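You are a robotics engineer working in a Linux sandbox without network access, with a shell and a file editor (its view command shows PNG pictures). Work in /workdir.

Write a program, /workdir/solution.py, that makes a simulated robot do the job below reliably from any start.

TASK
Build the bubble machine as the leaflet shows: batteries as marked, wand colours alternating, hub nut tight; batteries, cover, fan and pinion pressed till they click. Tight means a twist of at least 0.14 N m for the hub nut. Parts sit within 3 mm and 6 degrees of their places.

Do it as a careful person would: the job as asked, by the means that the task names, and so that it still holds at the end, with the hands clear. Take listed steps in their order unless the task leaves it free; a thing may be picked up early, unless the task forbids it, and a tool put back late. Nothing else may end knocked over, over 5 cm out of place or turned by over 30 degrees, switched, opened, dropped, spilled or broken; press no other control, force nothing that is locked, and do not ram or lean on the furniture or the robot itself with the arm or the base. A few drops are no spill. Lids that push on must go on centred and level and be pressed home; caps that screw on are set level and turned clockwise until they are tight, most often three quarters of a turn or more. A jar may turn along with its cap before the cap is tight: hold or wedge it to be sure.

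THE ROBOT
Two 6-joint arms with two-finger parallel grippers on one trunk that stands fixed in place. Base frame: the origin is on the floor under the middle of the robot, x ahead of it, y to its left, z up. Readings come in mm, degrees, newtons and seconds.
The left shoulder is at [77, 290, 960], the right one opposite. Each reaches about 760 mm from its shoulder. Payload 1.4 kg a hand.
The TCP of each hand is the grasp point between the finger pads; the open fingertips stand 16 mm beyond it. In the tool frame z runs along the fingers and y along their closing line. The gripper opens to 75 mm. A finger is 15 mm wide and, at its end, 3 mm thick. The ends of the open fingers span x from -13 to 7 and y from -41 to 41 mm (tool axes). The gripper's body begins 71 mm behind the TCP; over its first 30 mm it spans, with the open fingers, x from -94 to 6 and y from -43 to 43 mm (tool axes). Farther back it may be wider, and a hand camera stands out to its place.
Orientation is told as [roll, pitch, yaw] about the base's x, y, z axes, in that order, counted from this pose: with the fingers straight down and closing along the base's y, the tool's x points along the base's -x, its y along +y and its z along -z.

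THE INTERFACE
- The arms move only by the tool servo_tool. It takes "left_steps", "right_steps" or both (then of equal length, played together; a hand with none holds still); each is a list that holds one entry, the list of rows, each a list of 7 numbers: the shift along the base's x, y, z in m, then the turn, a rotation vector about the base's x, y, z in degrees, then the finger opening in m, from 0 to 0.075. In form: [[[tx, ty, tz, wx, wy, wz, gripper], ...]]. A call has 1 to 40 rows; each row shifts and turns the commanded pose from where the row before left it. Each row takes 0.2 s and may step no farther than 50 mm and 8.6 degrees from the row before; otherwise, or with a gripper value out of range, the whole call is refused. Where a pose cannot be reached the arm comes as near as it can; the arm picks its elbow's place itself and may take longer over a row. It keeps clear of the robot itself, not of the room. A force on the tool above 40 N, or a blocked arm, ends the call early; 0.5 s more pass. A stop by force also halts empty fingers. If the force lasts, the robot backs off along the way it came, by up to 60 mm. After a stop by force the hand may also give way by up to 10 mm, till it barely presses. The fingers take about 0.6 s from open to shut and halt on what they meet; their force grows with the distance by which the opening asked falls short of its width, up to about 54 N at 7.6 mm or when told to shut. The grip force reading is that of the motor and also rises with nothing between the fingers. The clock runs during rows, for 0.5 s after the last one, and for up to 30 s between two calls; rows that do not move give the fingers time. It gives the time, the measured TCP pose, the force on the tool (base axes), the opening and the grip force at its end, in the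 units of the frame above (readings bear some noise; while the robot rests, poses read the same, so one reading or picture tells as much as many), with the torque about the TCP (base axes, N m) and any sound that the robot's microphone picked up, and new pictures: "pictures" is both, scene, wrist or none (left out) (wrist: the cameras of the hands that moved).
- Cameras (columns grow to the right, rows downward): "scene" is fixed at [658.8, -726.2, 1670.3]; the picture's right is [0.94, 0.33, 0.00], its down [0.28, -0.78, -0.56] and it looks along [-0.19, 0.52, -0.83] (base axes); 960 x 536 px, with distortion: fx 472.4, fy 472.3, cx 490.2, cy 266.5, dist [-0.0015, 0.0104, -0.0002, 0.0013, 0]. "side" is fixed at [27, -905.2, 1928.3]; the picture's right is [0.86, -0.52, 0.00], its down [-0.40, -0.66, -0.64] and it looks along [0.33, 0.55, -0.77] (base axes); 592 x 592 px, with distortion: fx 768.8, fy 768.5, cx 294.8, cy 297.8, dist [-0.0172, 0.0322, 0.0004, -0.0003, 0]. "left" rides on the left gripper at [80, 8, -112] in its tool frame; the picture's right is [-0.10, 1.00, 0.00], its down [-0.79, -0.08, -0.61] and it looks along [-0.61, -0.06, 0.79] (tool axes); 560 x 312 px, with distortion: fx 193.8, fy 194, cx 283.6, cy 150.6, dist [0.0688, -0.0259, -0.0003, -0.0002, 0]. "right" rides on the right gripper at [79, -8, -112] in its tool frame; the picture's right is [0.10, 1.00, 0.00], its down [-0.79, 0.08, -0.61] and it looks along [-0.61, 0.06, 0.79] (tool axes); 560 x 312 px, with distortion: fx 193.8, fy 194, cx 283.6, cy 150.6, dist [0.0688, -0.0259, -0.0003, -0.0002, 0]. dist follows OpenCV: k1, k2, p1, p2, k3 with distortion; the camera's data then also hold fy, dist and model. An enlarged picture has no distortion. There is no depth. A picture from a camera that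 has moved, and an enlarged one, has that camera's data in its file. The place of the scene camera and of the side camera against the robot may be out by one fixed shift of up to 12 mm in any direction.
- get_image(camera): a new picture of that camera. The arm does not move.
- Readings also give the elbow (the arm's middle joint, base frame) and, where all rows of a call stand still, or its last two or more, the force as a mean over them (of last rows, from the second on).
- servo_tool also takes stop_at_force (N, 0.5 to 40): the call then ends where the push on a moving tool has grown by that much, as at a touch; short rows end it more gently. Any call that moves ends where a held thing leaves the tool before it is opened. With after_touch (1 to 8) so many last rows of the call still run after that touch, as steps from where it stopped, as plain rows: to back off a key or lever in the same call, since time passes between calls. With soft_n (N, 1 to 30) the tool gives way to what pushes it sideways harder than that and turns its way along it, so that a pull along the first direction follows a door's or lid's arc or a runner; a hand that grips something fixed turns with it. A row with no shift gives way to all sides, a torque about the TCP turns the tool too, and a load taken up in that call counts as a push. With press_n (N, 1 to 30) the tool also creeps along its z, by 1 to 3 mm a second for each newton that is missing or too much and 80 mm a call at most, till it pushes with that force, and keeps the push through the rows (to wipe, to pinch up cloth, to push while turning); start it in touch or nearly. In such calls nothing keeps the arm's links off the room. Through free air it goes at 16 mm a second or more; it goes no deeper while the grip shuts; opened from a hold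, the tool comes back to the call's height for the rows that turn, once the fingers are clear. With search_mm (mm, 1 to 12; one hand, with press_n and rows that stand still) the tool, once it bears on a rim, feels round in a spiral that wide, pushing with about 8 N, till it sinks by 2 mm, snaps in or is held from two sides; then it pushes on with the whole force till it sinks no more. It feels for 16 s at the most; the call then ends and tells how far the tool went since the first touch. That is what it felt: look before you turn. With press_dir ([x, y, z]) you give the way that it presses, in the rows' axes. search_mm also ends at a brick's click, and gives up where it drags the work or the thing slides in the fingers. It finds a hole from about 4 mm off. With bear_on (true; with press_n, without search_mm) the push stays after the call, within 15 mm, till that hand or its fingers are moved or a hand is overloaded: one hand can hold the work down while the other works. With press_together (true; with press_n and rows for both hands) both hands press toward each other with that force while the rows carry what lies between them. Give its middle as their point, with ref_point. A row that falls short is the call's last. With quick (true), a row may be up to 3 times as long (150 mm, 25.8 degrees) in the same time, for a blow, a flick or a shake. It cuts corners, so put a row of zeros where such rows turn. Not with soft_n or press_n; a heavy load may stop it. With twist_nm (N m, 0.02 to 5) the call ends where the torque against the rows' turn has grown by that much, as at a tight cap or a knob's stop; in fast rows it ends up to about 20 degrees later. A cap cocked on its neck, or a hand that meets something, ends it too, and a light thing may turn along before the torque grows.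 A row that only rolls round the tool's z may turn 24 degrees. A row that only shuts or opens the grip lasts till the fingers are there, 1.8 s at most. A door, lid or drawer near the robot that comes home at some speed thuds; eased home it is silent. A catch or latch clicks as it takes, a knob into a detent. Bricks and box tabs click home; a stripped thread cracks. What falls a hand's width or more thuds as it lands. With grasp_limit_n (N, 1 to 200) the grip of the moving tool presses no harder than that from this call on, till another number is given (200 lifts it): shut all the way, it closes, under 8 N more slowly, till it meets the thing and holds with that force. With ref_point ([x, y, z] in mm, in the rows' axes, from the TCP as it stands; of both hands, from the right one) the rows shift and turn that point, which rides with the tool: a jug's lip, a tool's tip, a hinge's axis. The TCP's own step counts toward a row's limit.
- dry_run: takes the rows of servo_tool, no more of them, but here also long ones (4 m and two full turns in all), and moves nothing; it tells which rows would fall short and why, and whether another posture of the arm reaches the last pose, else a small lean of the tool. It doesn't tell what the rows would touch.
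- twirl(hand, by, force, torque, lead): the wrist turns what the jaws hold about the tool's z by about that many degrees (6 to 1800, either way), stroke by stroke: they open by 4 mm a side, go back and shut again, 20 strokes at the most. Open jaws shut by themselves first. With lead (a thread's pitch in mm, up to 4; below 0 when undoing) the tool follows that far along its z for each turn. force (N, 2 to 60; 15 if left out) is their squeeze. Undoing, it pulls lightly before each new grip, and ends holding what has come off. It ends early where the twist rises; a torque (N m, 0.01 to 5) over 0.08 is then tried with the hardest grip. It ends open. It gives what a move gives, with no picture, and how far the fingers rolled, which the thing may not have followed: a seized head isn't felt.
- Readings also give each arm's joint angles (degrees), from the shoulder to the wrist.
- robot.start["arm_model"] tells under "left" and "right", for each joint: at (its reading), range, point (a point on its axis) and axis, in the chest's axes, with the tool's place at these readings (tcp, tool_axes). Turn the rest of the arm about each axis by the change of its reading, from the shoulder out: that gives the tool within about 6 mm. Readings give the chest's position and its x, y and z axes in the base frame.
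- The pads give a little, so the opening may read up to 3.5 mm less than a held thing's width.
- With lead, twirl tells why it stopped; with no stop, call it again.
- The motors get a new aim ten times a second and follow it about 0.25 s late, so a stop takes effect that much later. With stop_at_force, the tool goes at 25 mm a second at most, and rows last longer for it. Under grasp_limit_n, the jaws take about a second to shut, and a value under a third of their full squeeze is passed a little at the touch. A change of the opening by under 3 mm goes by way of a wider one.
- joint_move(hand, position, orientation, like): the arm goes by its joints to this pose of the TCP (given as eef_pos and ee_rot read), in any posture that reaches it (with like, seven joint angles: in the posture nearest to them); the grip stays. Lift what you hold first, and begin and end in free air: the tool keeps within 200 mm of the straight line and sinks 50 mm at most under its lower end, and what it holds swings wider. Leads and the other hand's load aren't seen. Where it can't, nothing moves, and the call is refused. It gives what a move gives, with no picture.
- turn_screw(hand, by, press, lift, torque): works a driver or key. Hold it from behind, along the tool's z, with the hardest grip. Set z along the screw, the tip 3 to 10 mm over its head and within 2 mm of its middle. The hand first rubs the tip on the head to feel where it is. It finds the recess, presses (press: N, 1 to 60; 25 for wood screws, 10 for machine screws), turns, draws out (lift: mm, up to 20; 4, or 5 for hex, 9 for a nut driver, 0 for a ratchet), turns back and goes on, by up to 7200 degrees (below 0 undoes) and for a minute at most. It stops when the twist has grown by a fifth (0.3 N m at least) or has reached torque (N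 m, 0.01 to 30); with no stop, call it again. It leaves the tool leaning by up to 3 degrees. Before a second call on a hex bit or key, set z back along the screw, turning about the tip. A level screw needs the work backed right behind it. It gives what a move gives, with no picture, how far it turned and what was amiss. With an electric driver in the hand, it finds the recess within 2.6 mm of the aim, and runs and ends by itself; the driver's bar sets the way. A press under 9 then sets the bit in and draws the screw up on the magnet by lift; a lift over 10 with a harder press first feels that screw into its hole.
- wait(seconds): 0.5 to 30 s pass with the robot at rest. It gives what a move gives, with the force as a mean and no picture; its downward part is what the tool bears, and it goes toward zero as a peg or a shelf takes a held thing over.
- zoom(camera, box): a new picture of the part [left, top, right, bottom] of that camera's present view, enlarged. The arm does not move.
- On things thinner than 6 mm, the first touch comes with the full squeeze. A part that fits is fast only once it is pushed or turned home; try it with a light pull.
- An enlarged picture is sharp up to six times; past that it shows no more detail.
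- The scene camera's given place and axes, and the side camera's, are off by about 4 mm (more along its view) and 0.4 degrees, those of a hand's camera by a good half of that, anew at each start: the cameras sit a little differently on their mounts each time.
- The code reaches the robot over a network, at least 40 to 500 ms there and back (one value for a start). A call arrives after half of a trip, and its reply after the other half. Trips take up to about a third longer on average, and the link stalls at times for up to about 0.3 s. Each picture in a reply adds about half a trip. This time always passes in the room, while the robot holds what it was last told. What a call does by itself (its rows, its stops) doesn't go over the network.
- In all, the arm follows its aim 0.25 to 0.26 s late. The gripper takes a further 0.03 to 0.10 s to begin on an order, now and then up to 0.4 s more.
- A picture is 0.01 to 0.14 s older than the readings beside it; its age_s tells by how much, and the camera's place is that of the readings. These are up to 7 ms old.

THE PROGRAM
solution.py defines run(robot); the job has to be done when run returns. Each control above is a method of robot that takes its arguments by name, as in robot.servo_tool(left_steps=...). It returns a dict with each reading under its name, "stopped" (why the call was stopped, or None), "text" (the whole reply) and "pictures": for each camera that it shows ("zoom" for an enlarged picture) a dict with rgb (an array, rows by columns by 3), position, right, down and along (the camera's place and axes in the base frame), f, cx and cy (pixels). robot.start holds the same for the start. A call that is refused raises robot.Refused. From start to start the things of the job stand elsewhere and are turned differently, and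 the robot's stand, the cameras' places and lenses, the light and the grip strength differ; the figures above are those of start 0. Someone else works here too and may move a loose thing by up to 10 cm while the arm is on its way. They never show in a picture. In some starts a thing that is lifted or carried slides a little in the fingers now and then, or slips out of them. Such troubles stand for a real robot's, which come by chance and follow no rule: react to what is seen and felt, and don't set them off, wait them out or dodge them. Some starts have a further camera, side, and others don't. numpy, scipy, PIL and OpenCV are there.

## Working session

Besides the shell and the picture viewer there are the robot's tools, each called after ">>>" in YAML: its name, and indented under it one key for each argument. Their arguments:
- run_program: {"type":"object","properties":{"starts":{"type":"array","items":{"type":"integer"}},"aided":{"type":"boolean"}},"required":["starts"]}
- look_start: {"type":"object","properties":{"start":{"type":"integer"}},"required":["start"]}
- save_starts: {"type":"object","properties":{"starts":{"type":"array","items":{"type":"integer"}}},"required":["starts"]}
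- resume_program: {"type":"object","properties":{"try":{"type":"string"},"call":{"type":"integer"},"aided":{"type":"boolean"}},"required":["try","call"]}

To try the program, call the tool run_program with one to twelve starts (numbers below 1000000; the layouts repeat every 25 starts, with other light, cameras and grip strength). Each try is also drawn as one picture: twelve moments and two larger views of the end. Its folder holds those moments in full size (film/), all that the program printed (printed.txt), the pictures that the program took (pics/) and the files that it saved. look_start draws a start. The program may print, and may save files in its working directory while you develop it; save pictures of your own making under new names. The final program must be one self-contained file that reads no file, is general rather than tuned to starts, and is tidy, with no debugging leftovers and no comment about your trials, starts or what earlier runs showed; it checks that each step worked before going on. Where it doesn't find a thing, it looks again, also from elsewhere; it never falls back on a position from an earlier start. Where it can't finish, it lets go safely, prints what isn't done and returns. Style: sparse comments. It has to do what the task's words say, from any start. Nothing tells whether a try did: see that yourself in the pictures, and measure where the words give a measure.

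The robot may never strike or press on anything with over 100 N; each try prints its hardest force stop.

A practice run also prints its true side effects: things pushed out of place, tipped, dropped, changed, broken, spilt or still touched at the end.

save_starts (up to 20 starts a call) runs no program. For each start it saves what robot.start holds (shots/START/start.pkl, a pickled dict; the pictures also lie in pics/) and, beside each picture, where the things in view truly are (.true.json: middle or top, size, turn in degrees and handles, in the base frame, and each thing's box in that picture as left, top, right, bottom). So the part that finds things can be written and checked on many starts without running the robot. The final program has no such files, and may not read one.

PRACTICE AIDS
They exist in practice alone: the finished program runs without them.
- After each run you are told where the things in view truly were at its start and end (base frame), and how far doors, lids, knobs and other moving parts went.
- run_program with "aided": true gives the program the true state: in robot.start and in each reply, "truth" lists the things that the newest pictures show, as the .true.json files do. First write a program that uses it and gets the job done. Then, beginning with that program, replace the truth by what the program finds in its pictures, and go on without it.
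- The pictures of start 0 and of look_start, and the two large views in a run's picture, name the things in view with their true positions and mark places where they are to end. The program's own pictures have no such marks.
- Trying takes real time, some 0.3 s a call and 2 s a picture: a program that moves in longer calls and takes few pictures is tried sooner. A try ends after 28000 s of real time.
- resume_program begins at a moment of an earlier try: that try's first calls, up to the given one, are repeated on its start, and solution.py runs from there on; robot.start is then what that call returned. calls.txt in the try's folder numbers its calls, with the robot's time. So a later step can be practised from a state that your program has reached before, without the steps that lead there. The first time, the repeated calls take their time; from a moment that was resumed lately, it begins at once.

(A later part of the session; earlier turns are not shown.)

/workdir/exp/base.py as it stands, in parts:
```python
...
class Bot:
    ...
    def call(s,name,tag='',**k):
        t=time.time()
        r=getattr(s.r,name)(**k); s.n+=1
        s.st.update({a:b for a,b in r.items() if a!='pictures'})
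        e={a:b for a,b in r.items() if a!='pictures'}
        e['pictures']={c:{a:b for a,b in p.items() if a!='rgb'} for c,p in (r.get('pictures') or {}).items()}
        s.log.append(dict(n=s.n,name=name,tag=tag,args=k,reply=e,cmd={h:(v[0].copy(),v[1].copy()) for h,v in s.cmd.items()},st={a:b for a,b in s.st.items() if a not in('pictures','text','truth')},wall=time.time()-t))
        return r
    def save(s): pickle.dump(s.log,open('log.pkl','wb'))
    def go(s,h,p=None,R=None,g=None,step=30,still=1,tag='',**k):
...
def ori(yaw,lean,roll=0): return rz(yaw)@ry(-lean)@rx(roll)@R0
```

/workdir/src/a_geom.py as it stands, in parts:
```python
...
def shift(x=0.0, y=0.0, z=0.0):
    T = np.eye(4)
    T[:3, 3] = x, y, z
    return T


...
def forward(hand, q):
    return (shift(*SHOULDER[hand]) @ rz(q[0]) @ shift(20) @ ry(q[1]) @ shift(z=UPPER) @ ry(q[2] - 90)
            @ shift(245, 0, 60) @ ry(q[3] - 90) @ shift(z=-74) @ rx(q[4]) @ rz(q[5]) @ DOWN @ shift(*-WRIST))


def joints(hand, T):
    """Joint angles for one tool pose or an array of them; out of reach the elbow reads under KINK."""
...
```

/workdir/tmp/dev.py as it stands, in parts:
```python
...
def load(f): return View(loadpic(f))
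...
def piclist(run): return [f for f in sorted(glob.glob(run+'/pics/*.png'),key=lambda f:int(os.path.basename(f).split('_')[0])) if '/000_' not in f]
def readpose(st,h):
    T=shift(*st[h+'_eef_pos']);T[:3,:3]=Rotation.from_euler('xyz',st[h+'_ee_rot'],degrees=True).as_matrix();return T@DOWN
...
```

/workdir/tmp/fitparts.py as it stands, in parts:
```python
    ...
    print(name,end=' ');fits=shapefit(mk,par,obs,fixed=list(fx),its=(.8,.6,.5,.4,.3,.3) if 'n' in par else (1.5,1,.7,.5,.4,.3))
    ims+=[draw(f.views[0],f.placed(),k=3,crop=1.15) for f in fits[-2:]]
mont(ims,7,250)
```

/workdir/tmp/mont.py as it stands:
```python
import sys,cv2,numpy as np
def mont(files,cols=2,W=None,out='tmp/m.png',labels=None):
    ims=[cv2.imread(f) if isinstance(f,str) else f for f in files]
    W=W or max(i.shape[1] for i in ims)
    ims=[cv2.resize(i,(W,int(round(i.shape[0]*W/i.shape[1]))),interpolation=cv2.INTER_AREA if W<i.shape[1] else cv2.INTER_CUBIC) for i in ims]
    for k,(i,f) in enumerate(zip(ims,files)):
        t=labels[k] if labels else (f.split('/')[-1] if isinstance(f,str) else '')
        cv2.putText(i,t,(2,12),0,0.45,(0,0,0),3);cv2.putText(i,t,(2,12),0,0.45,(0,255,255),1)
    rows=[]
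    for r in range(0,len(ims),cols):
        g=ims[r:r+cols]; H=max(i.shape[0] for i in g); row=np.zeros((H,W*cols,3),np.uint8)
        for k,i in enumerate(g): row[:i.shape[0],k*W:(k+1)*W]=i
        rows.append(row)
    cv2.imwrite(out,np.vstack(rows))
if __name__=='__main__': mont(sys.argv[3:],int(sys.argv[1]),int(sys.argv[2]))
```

View /workdir/tmp/m.png

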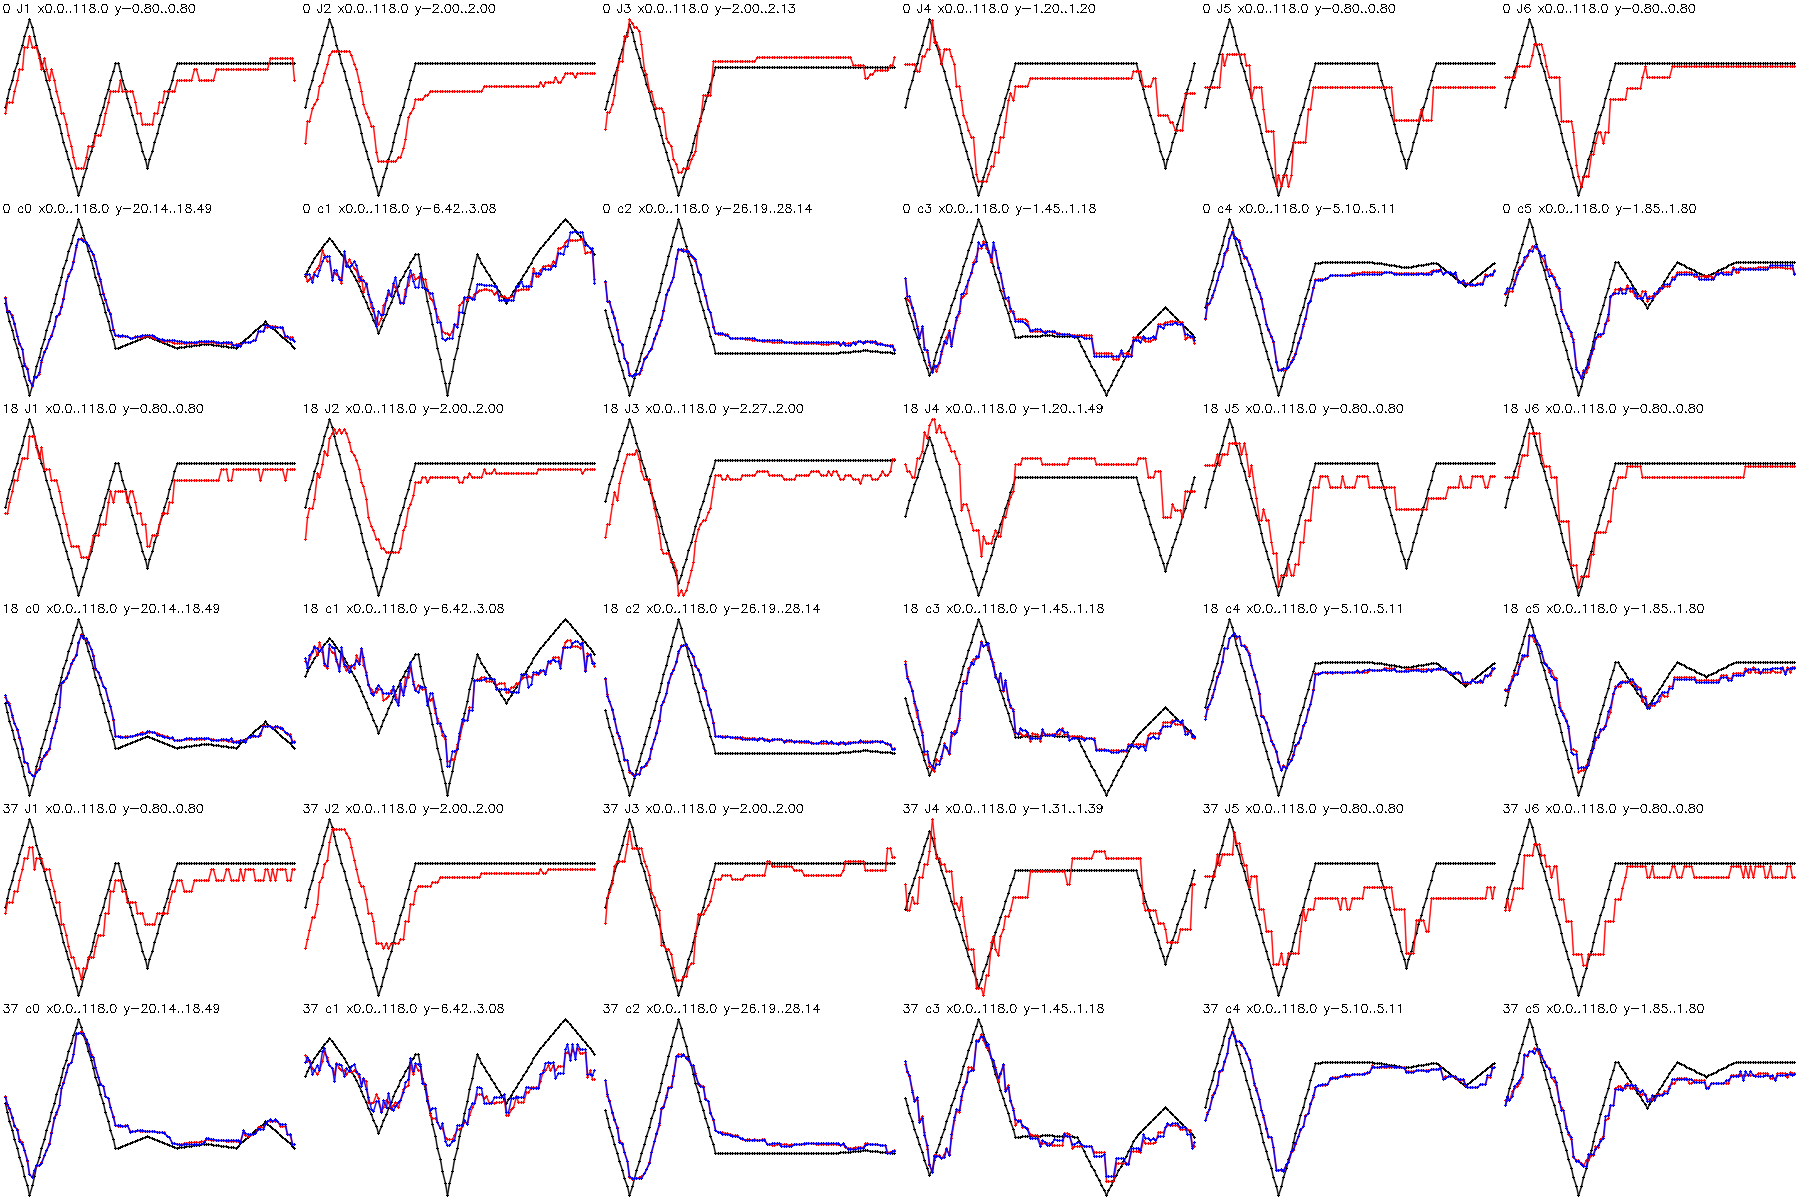

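```bash
cd /workdir; cat > exp/e6.py <<'E'
def run(robot):
    b=Bot(robot)
    try:
        h='right'
        p=np.array([472,-150,770.]);R=ori(20,20)
        b.go(h,p+[0,0,110],R,g=0);b.go(h,p+[0,0,15],R,tag='start',pictures='wrist')
        for z in [5,0,-4,-8,-12,-16,-20,-24,-28,-32,-36,-40,-32,-24,-16,-8,0,8,16]:
            r=b.go(h,p+[0,0,z],still=3,tag='push',**(dict(pictures='wrist') if z in(-40,16) else {}))
            if r['stopped']: print(r['text']);break
        r=b.go(h,p+[0,0,-30],step=2,still=0,stop_at_force=5,tag='stop');print(r['text'][:330])
        for i in range(2):b.go(h,still=2,tag='after')
        b.go(h,b.cmd[h][0]+[0,0,20],tag='up')
        r=b.go(h,still=10,press_n=15,press_dir=[0,0,-1],tag='press',pictures='wrist');print(r['text'][:330])
        for i in range(2):b.call('wait',seconds=1,tag='after')
        b.go(h,b.cmd[h][0]+[0,0,10],tag='up');b.go(h,b.cmd[h][0]+[0,0,10],tag='up')
        r=b.go(h,still=10,press_n=10,press_dir=[0,0,-1],search_mm=3,tag='search');print(r['text'][:430])
        for i in range(2):b.call('wait',seconds=1,tag='after')
        b.go(h,b.cmd[h][0]+[0,0,10],tag='up');b.go(h,b.cmd[h][0]+[0,0,40],tag='up')
    finally: b.save()
E
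cat exp/base.py exp/e6.py > solution.py
```

```text
(no output)
```

>>> run_program:
  starts: [18]

```text
start 18: the program ran to its end; ended at 60 s after 35 calls; force stops 0; side effects: none; picture: runs/008_start18/film.png
truly, at the start (base frame, mm): fan motor middle [340.0, 289.0, 757.0], turned -110.0 degrees; gear motor middle [358.0, -70.0, 758.0], turned -85.0 degrees; fan duct middle [451.0, 230.0, 765.0], turned 174.0 degrees; small gear middle [521.0, 347.0, 749.0], turned -59.0 degrees; large gear middle [359.0, 218.0, 753.0], turned 56.0 degrees; wick holder middle [540.0, -298.0, 755.0], turned -62.0 degrees; foam wick middle [535.0, -550.0, 763.0], turned 42.0 degrees; wand hub middle [772.0, -461.0, 745.0], turned 167.0 degrees; yellow bubble wand middle [377.0, -547.0, 748.0], turned -87.0 degrees; pink bubble wand middle [444.0, -396.0, 748.0], turned -36.0 degrees; yellow bubble wand middle [386.0, -303.0, 748.0], turned -93.0 degrees; pink bubble wand middle [605.0, -498.0, 748.0], turned 60.0 degrees; yellow bubble wand middle [366.0, -473.0, 748.0], turned 165.0 degrees; pink bubble wand middle [543.0, -398.0, 748.0], turned 58.0 degrees; battery middle [394.0, 21.0, 747.0], turned -104.0 degrees; battery middle [328.0, 53.0, 747.0], turned -55.0 degrees
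truly, at the end (base frame, mm): fan motor middle [340.0, 289.0, 757.0], turned -110.0 degrees; gear motor middle [358.0, -70.0, 758.0], turned -85.0 degrees; fan duct middle [451.0, 230.0, 765.0], turned 174.0 degrees; small gear middle [521.0, 347.0, 749.0], turned -59.0 degrees; large gear middle [359.0, 218.0, 753.0], turned 56.0 degrees; wick holder middle [540.0, -298.0, 755.0], turned -62.0 degrees; foam wick middle [535.0, -550.0, 763.0], turned 42.0 degrees; wand hub middle [772.0, -461.0, 745.0], turned 167.0 degrees; yellow bubble wand middle [377.0, -547.0, 748.0], turned -87.0 degrees; pink bubble wand middle [444.0, -396.0, 748.0], turned -36.0 degrees; yellow bubble wand middle [386.0, -303.0, 748.0], turned -93.0 degrees; pink bubble wand middle [605.0, -498.0, 748.0], turned 60.0 degrees; yellow bubble wand middle [366.0, -473.0, 748.0], turned 165.0 degrees; pink bubble wand middle [543.0, -398.0, 748.0], turned 58.0 degrees; battery middle [394.0, 21.0, 747.0], turned -104.0 degrees; battery middle [328.0, 53.0, 747.0], turned -55.0 degrees
t: 36.7
left_eef_pos: [315.1, 107.2, 962.5]
left_ee_rot: [-0.6, -0.1, -0.3]
left_ft_force: [1.1, -0.4, -0.3]
left_moment: [0.02, -0.04, 0.02]
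left_width: 75.1
left_grip_force: 0.2
left_joint angles: [32.6, 18.2, 0.0, 87.4, 74.1, 89.5, 32.3]
left_elbow: [145.9, 244.8, 1211.1]
right_eef_pos: [472.9, -149.6, 771.5]
right_ee_rot: [0
t: 43.1
left_eef_pos: [315.1, 107.2, 962.5]
left_ee_rot: [-0.6, -0.1, -0.3]
left_ft_force: [0.1, 0.2, -0.1]
left_mean force: [0.13, -0.12, -0.23]
left_moment: [0.0, 0.03, -0.02]
left_width: 75.1
left_grip_force: 0.0
left_joint angles: [32.6, 18.2, 0.0, 87.4, 74.1, 89.5, 32.3]
left_elbow: [145.9, 244.8, 1211.1]
right_eef_pos: [47
t: 53.7
left_eef_pos: [315.1, 107.2, 962.5]
left_ee_rot: [-0.6, 0.0, -0.3]
left_ft_force: [0.0, 0.0, 0.3]
left_mean force: [0.03, 0.13, -0.09]
left_moment: [-0.02, 0.01, -0.01]
left_width: 75.1
left_grip_force: 0.1
left_joint angles: [32.6, 18.2, 0.0, 87.4, 74.1, 89.5, 32.3]
left_elbow: [145.9, 244.8, 1211.1]
right_eef_pos: [475.6, -147.5, 767.5]
right_ee_rot: [0.4, -25.7, 19.9]
right_ft_force: [-2.5, -0.5, 0.5]
right_mean for
```

```bash
cd /workdir; cat > tmp/j3.py <<'E'
exec(open('tmp/dev.py').read())
np.set_printoptions(precision=1)
L=pickle.load(open(f'runs/008_start18/log.pkl','rb'));h='right'
def cm(e): T=shift(*e['cmd'][h][0]);T[:3,:3]=e['cmd'][h][1];return T
for e in L:
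    T=readpose(e['st'],h);q=joints(h,T);F=np.array(e['st'][h+'_ft_force']);M=np.array(e['st'][h+'_moment'])
    J=np.array([gap(T,forward(h,q+d*.01))/.01 for d in np.eye(6)]);tau=J[:,:3]@F*.0573+J[:,3:]@M
    print(e['tag'],e['st']['t'],pos(cm(e))[2],pos(T),'dq',joints(h,cm(e))-q,'F',F,'M*100',M*100,'tau',tau)
E
python3 tmp/j3.py
```

```text
 3.6 880.0 [ 465.9 -153.   882. ] dq [ 0.3  0.9 -0.8 -0.9 -0.5 -0.1] F [-1.1 -0.3 -0.1] M*100 [1. 3. 3.] tau [0.1 0.2 0.4 0.3 0.  0. ]
start 5.3 785.0 [ 474.3 -148.9  792.7] dq [ 0.1  0.9  0.3 -0.5 -0.4 -0. ] F [ 0.6 -0.3  0.8] M*100 [2. 4. 0.] tau [-0.2 -0.4 -0.3 -0.1 -0.   0. ]
push 6.8 775.0 [ 473.  -149.3  781.6] dq [ 0.1  0.9  0.2 -0.6 -0.4  0.1] F [0.8 0.1 0.3] M*100 [4. 4. 0.] tau [-0.1 -0.2 -0.4 -0.2  0.  -0. ]
push 8.3 770.0 [ 472.4 -149.3  776.6] dq [ 0.1  1.  -0.1 -0.5 -0.4  0. ] F [ 1.5 -0.7  0.1] M*100 [0. 2. 1.] tau [-0.5 -0.2 -0.5 -0.3 -0.2  0.1]
push 9.7 766.0 [ 473.3 -149.3  772.8] dq [ 0.1  0.9  0.1 -0.5 -0.4  0.1] F [-1.1 -0.5  1.6] M*100 [  8. -13.  -3.] tau [-0.1 -0.6 -0.1  0.1  0.  -0. ]
push 11.2 762.0 [ 473.3 -148.9  772.7] dq [ 0.1  1.5  0.1 -1.  -0.4  0. ] F [-2.1 -1.   4.5] M*100 [ 17. -36.   0.] tau [-0.1 -1.9 -0.6 -0.   0.  -0. ]
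push 12.7 758.0 [ 473.4 -148.8  772.5] dq [ 0.1  2.   0.3 -1.7 -0.4  0. ] F [-5.  -3.1  8.5] M*100 [ 25. -59.   3.] tau [-0.5 -3.1 -0.5  0.4 -0.1  0.1]
push 14.1 754.0 [ 473.6 -148.9  772.4] dq [ 0.1  2.5  0.3 -2.2 -0.4  0.1] F [-6.1 -2.2 10.1] M*100 [ 30. -77.  -3.] tau [-0.  -3.9 -0.8  0.3  0.  -0. ]
push 15.6 750.0 [ 473.7 -148.8  772.3] dq [ 0.1  3.1  0.3 -2.7 -0.4  0.1] F [-8.  -3.6 11.2] M*100 [  40. -100.    0.] tau [-0.3 -4.1 -0.5  0.5 -0.1  0. ]
push 17.0 746.0 [ 473.9 -148.9  771.9] dq [ 0.1  3.7  0.3 -3.1 -0.4  0.1] F [-10.   -4.5  14.5] M*100 [  50. -123.   -1.] tau [-0.4 -5.4 -0.7  0.7 -0.1  0. ]
push 18.4 742.0 [ 474.  -148.8  771.8] dq [ 0.1  4.2  0.5 -3.7 -0.4  0.1] F [-11.9  -4.6  15.9] M*100 [  48. -131.   -3.] tau [-0.1 -5.7 -0.4  1.  -0.  -0. ]
push 19.9 738.0 [ 474.2 -148.7  771.6] dq [ 0.1  4.8  0.5 -4.2 -0.4  0.1] F [-13.6  -5.1  18.2] M*100 [  58. -153.    1.] tau [-0.  -6.6 -0.5  1.   0.   0. ]
push 21.3 734.0 [ 474.3 -148.6  771.5] dq [ 0.1  5.3  0.5 -4.8 -0.4  0.1] F [-14.5  -5.1  19.9] M*100 [  64. -168.   -1.] tau [ 0.1 -7.3 -0.8  1.   0.1 -0. ]
push 22.8 730.0 [ 474.5 -148.7  771.3] dq [ 0.1  5.9  0.5 -5.3 -0.4  0.1] F [-16.   -5.8  21.8] M*100 [  72. -187.    3.] tau [ 0.  -8.  -0.8  1.1  0.1  0. ]
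push 24.3 738.0 [ 474.4 -148.2  771.4] dq [ 0.   4.7  0.4 -4.  -0.3  0.2] F [-13.9  -5.7  18.4] M*100 [  65. -170.    1.] tau [-0.2 -6.7 -0.6  0.9 -0.   0. ]
push 25.8 746.0 [ 474.4 -148.5  771.5] dq [ 0.1  3.6  0.2 -2.8 -0.4  0.1] F [-10.9  -4.1  14. ] M*100 [  45. -128.    0.] tau [-0.  -5.1 -0.3  0.8 -0.   0. ]
push 27.2 754.0 [ 474.6 -148.9  771.6] dq [ 0.1  2.5  0.  -1.5 -0.4  0.1] F [-7.6 -3.1 10.3] M*100 [ 35. -89.   2.] tau [-0.1 -3.7 -0.3  0.5 -0.   0. ]
push 28.7 762.0 [ 474.4 -148.9  771.7] dq [ 0.1  1.5 -0.3 -0.1 -0.4  0.1] F [-4.3 -2.2  5.9] M*100 [ 19. -61.   0.] tau [-0.3 -2.2 -0.2  0.2 -0.1  0. ]
push 30.1 770.0 [ 472.2 -149.4  771.5] dq [ 0.1  0.4 -0.5  0.6 -0.4  0. ] F [-1.8  0.4 -0.5] M*100 [ 0.  0. -2.] tau [ 0.4  0.5  0.7  0.4  0.2 -0.1]
push 31.6 778.0 [ 467.  -151.4  770.8] dq [ 0.1 -0.5 -0.9  0.6 -0.4 -0. ] F [ 0.1 -0.6 -1.2] M*100 [ 0. -2. -3.] tau [-0.3  0.5  0.3  0.1 -0.1  0. ]
push 33.0 786.0 [ 466.7 -152.   777.7] dq [ 0.2 -0.6 -1.   0.7 -0.4 -0.1] F [-0.6 -0.6 -1.1] M*100 [ 1. -2. -1.] tau [-0.2  0.6  0.5  0.2 -0.1  0. ]
stop 36.7 740.0 [ 472.9 -149.6  771.5] dq [ 0.1  4.3  0.8 -4.7 -0.4  0.1] F [-0.9  0.8  1.3] M*100 [  4. -15.  -2.] tau [ 0.4 -0.6 -0.3 -0.1  0.2 -0.1]
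after 37.9 740.0 [ 472.9 -149.7  771.6] dq [ 0.2  4.4  0.7 -4.7 -0.4 -0.1] F [-1.5 -0.5  0.6] M*100 [  5. -10.   0.] tau [ 0.  -0.1  0.4  0.2  0.  -0. ]
after 39.2 740.0 [ 472.9 -149.7  771.6] dq [ 0.2  4.4  0.7 -4.7 -0.4 -0.1] F [0.4 0.  0.6] M*100 [ 0. -4.  0.] tau [-0.1 -0.4 -0.3 -0.2 -0.   0. ]
up 40.2 760.0 [ 466.5 -151.8  780.8] dq [ 0.1  2.9  0.7 -4.8 -0.3  0. ] F [-0.5 -0.1  0.1] M*100 [ 3. -1.  1.] tau [ 0.   0.   0.1  0.1  0.  -0. ]
press 43.1 760.0 [ 476.3 -148.1  775.3] dq [ 0.1  1.8  0.8 -1.6 -0.3  0. ] F [-10.6  -4.9  15.3] M*100 [  51. -127.   -3.] tau [-0.5 -5.7 -0.7  0.7 -0.1  0. ]
after 44.8 760.0 [ 476.3 -148.1  775.3] dq [ 0.1  1.8  0.8 -1.6 -0.3  0. ] F [-9.2 -3.6 13.7] M*100 [  43. -109.    1.] tau [-0.1 -5.1 -0.8  0.6  0.   0. ]
after 46.5 760.0 [ 476.3 -148.1  775.3] dq [ 0.1  1.9  0.6 -1.4 -0.3  0. ] F [-8.2 -3.2 13.2] M*100 [  41. -107.    2.] tau [-0.1 -5.1 -1.1  0.4  0.   0. ]
up 47.5 770.0 [ 476.3 -148.   775.3] dq [ 0.1  0.5  0.2  0.3 -0.3  0. ] F [-6.2 -2.3  9.7] M*100 [ 34. -83.   2.] tau [ 0.  -3.8 -0.8  0.3  0.   0. ]
up 48.5 780.0 [ 476.  -148.   775.5] dq [ 0.  -0.7 -0.2  1.9 -0.3  0.1] F [-1.8 -1.4  3.5] M*100 [  7. -28.  -2.] tau [-0.3 -1.4 -0.3  0.1 -0.1  0. ]
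search 53.7 780.0 [ 475.6 -147.5  767.5] dq [-0.   1.  -7.  11.6 -0.4  0.1] F [-2.5 -0.5  0.5] M*100 [ 0. -2. -2.] tau [ 0.2  0.3  0.9  0.5  0.1 -0. ]
after 55.4 780.0 [ 475.9 -147.5  767.7] dq [ 0.   1.  -6.9 11.6 -0.4  0.1] F [-1.6 -0.3  0.2] M*100 [ 3. -4.  2.] tau [0.1 0.2 0.5 0.3 0.1 0. ]
after 57.0 780.0 [ 476.  -147.5  767.7] dq [ 0.   1.  -6.8 11.5 -0.4  0.1] F [-0.6 -0.3 -0.6] M*100 [3. 0. 0.] tau [-0.   0.4  0.4  0.2  0.  -0. ]
up 58.1 790.0 [ 471.3 -149.3  768.9] dq [ 0.1  0.1 -7.1 11.3 -0.5  0. ] F [-0.1 -0.2 -0.4] M*100 [ 1. -1. -2.] tau [-0.1  0.2  0.2  0.  -0.  -0. ]
up 59.5 830.0 [ 473.2 -149.2  811.7] dq [ 0.1  1.2 -7.7 11.3 -0.5 -0. ] F [ 1.   0.3 -0.9] M*100 [ 1. -1. -1.] tau [-0.   0.2 -0.2 -0.2 -0.  -0. ]
```

```bash
cd /workdir; python3 - <<'E'
import pickle
L=pickle.load(open(f'runs/008_start18/log.pkl','rb'))
for e in L:
    if e['tag'] in('stop','press','search'): print([l for l in e['reply']['text'].split('\n') if not l.startswith(('left','chest','right_j','right_el','right_g','right_w'))],e['reply']['stopped'])
print([k for k in e['reply']])
E
```

```text
['t: 36.7', 'right_eef_pos: [472.9, -149.6, 771.5]', 'right_ee_rot: [0.4, -20.4, 19.8]', 'right_ft_force: [-0.9, 0.8, 1.3]', 'right_moment: [0.04, -0.15, -0.02]', "right joints allow a turn about the tool's z of: [120.0, -120.0]", "stopped in row 15 (right hand): the force on the tool changed by as much as was asked; the commanded pose now lies on the row's line, as far along as the tool got"] stopped in row 15 (right hand): the force on the tool changed by as much as was asked; the commanded pose now lies on the row's line, as far along as the tool got
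['t: 43.1', 'right_eef_pos: [476.3, -148.1, 775.3]', 'right_ee_rot: [0.3, -21.0, 19.9]', 'right_ft_force: [-10.6, -4.9, 15.3]', 'right_mean force: [-5.54, -2.41, 8.42]', 'right_moment: [0.51, -1.27, -0.03]', "right joints allow a turn about the tool's z of: [120.0, -120.0]"] None
['t: 53.7', 'right_eef_pos: [475.6, -147.5, 767.5]', 'right_ee_rot: [0.4, -25.7, 19.9]', 'right_ft_force: [-2.5, -0.5, 0.5]', 'right_mean force: [-4.38, -1.63, 7.51]', 'right_moment: [0.0, -0.02, -0.02]', "right joints allow a turn about the tool's z of: [120.0, -120.0]", 'the right tool went since the first touch: [-0.8, -0.3, -5.9]', 'stopped in row 11 (right hand): it sank and bears again, or is held from two sides; the commanded pose is now the measured one'] stopped in row 11 (right hand): it sank and bears again, or is held from two sides; the commanded pose is now the measured one
['stopped', 'text', 't', 'left_eef_pos', 'left_ee_rot', 'left_ft_force', 'left_moment', 'left_width', 'left_grip_force', 'left_joint angles', 'left_elbow', 'right_eef_pos', 'right_ee_rot', 'right_ft_force', 'right_moment', 'right_width', 'right_grip_force', 'right_joint angles', 'right_elbow', "right joints allow a turn about the tool's z of", 'chest position', 'chest axes', 'pictures']
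```

```bash
cd /workdir; cat > tmp/v1.py <<'E'
exec(open('tmp/dev.py').read())
PL=piclist('runs/005_start18');ims=[]
for k in (0,1,2,3,4,5,8,9,10,12,13,14):
    im=cv2.imread(PL[2*k+1]);x=90 if k<8 else 190
    ims.append((255*(im/255)**.7).astype(np.uint8))
mont(ims,4,500)
E
python3 tmp/v1.py
```

```text
(no output)
```

View /workdir/tmp/m.png

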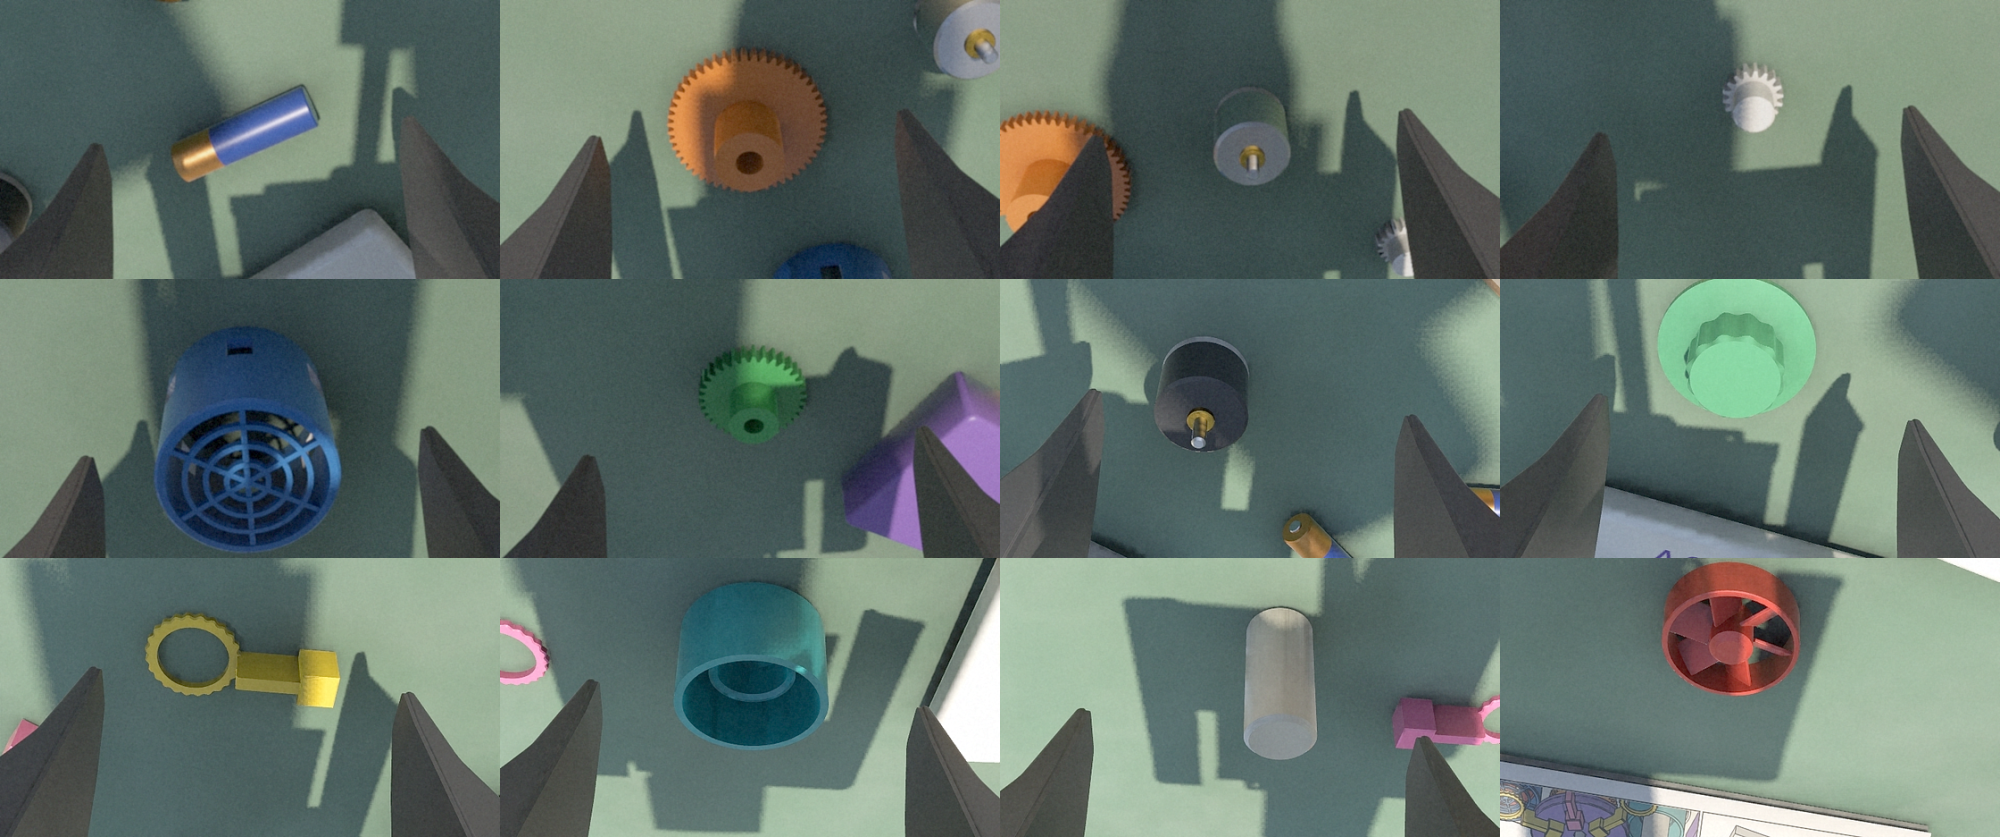

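```bash
cd /workdir; sed -i 's/ims+=\[draw(f.views\[0\],f.placed(),k=3,crop=1.15) for f in fits\[-2:\]\]/ims+=[draw(f.views[0],f.placed(),k=4,crop=1.15) for f in (fits[0],fits[-1])]/; s/mont(ims,7,250)/mont(ims,4,480)/' tmp/fitparts.py; python3 tmp/fitparts.py gmotor duct cup wick
```

```text
[np.int64(49), np.int64(30), np.int64(15)]
gmotor h=22.96(0.25) e=1.83(0.22) cr=3.84(0.06) ch=25.53(0.34) sr=1.71(0.08) H=33.66(0.64) scores [0.55 0.55 0.54]
duct r=26.35(0.03) H=46.07(0.37) b=23.29(0.04) g1=6.09(0.06) g2=12.00(0.04) g3=18.00(0.03) w=0.88(0.02) scores [0.73 0.72 0.42]
cup H=28.67(0.17) b=21.25(0.03) fl=0.89(0.38) sr=13.49(0.04) sh=12.79(0.19) sb=11.93(0.06) scores [0.79 0.76 0.69]
wick H=43.10(1.59) c=0.01(0.04) c0=0.44(1.67) scores [0.84 0.83 0.75 0.78]
```

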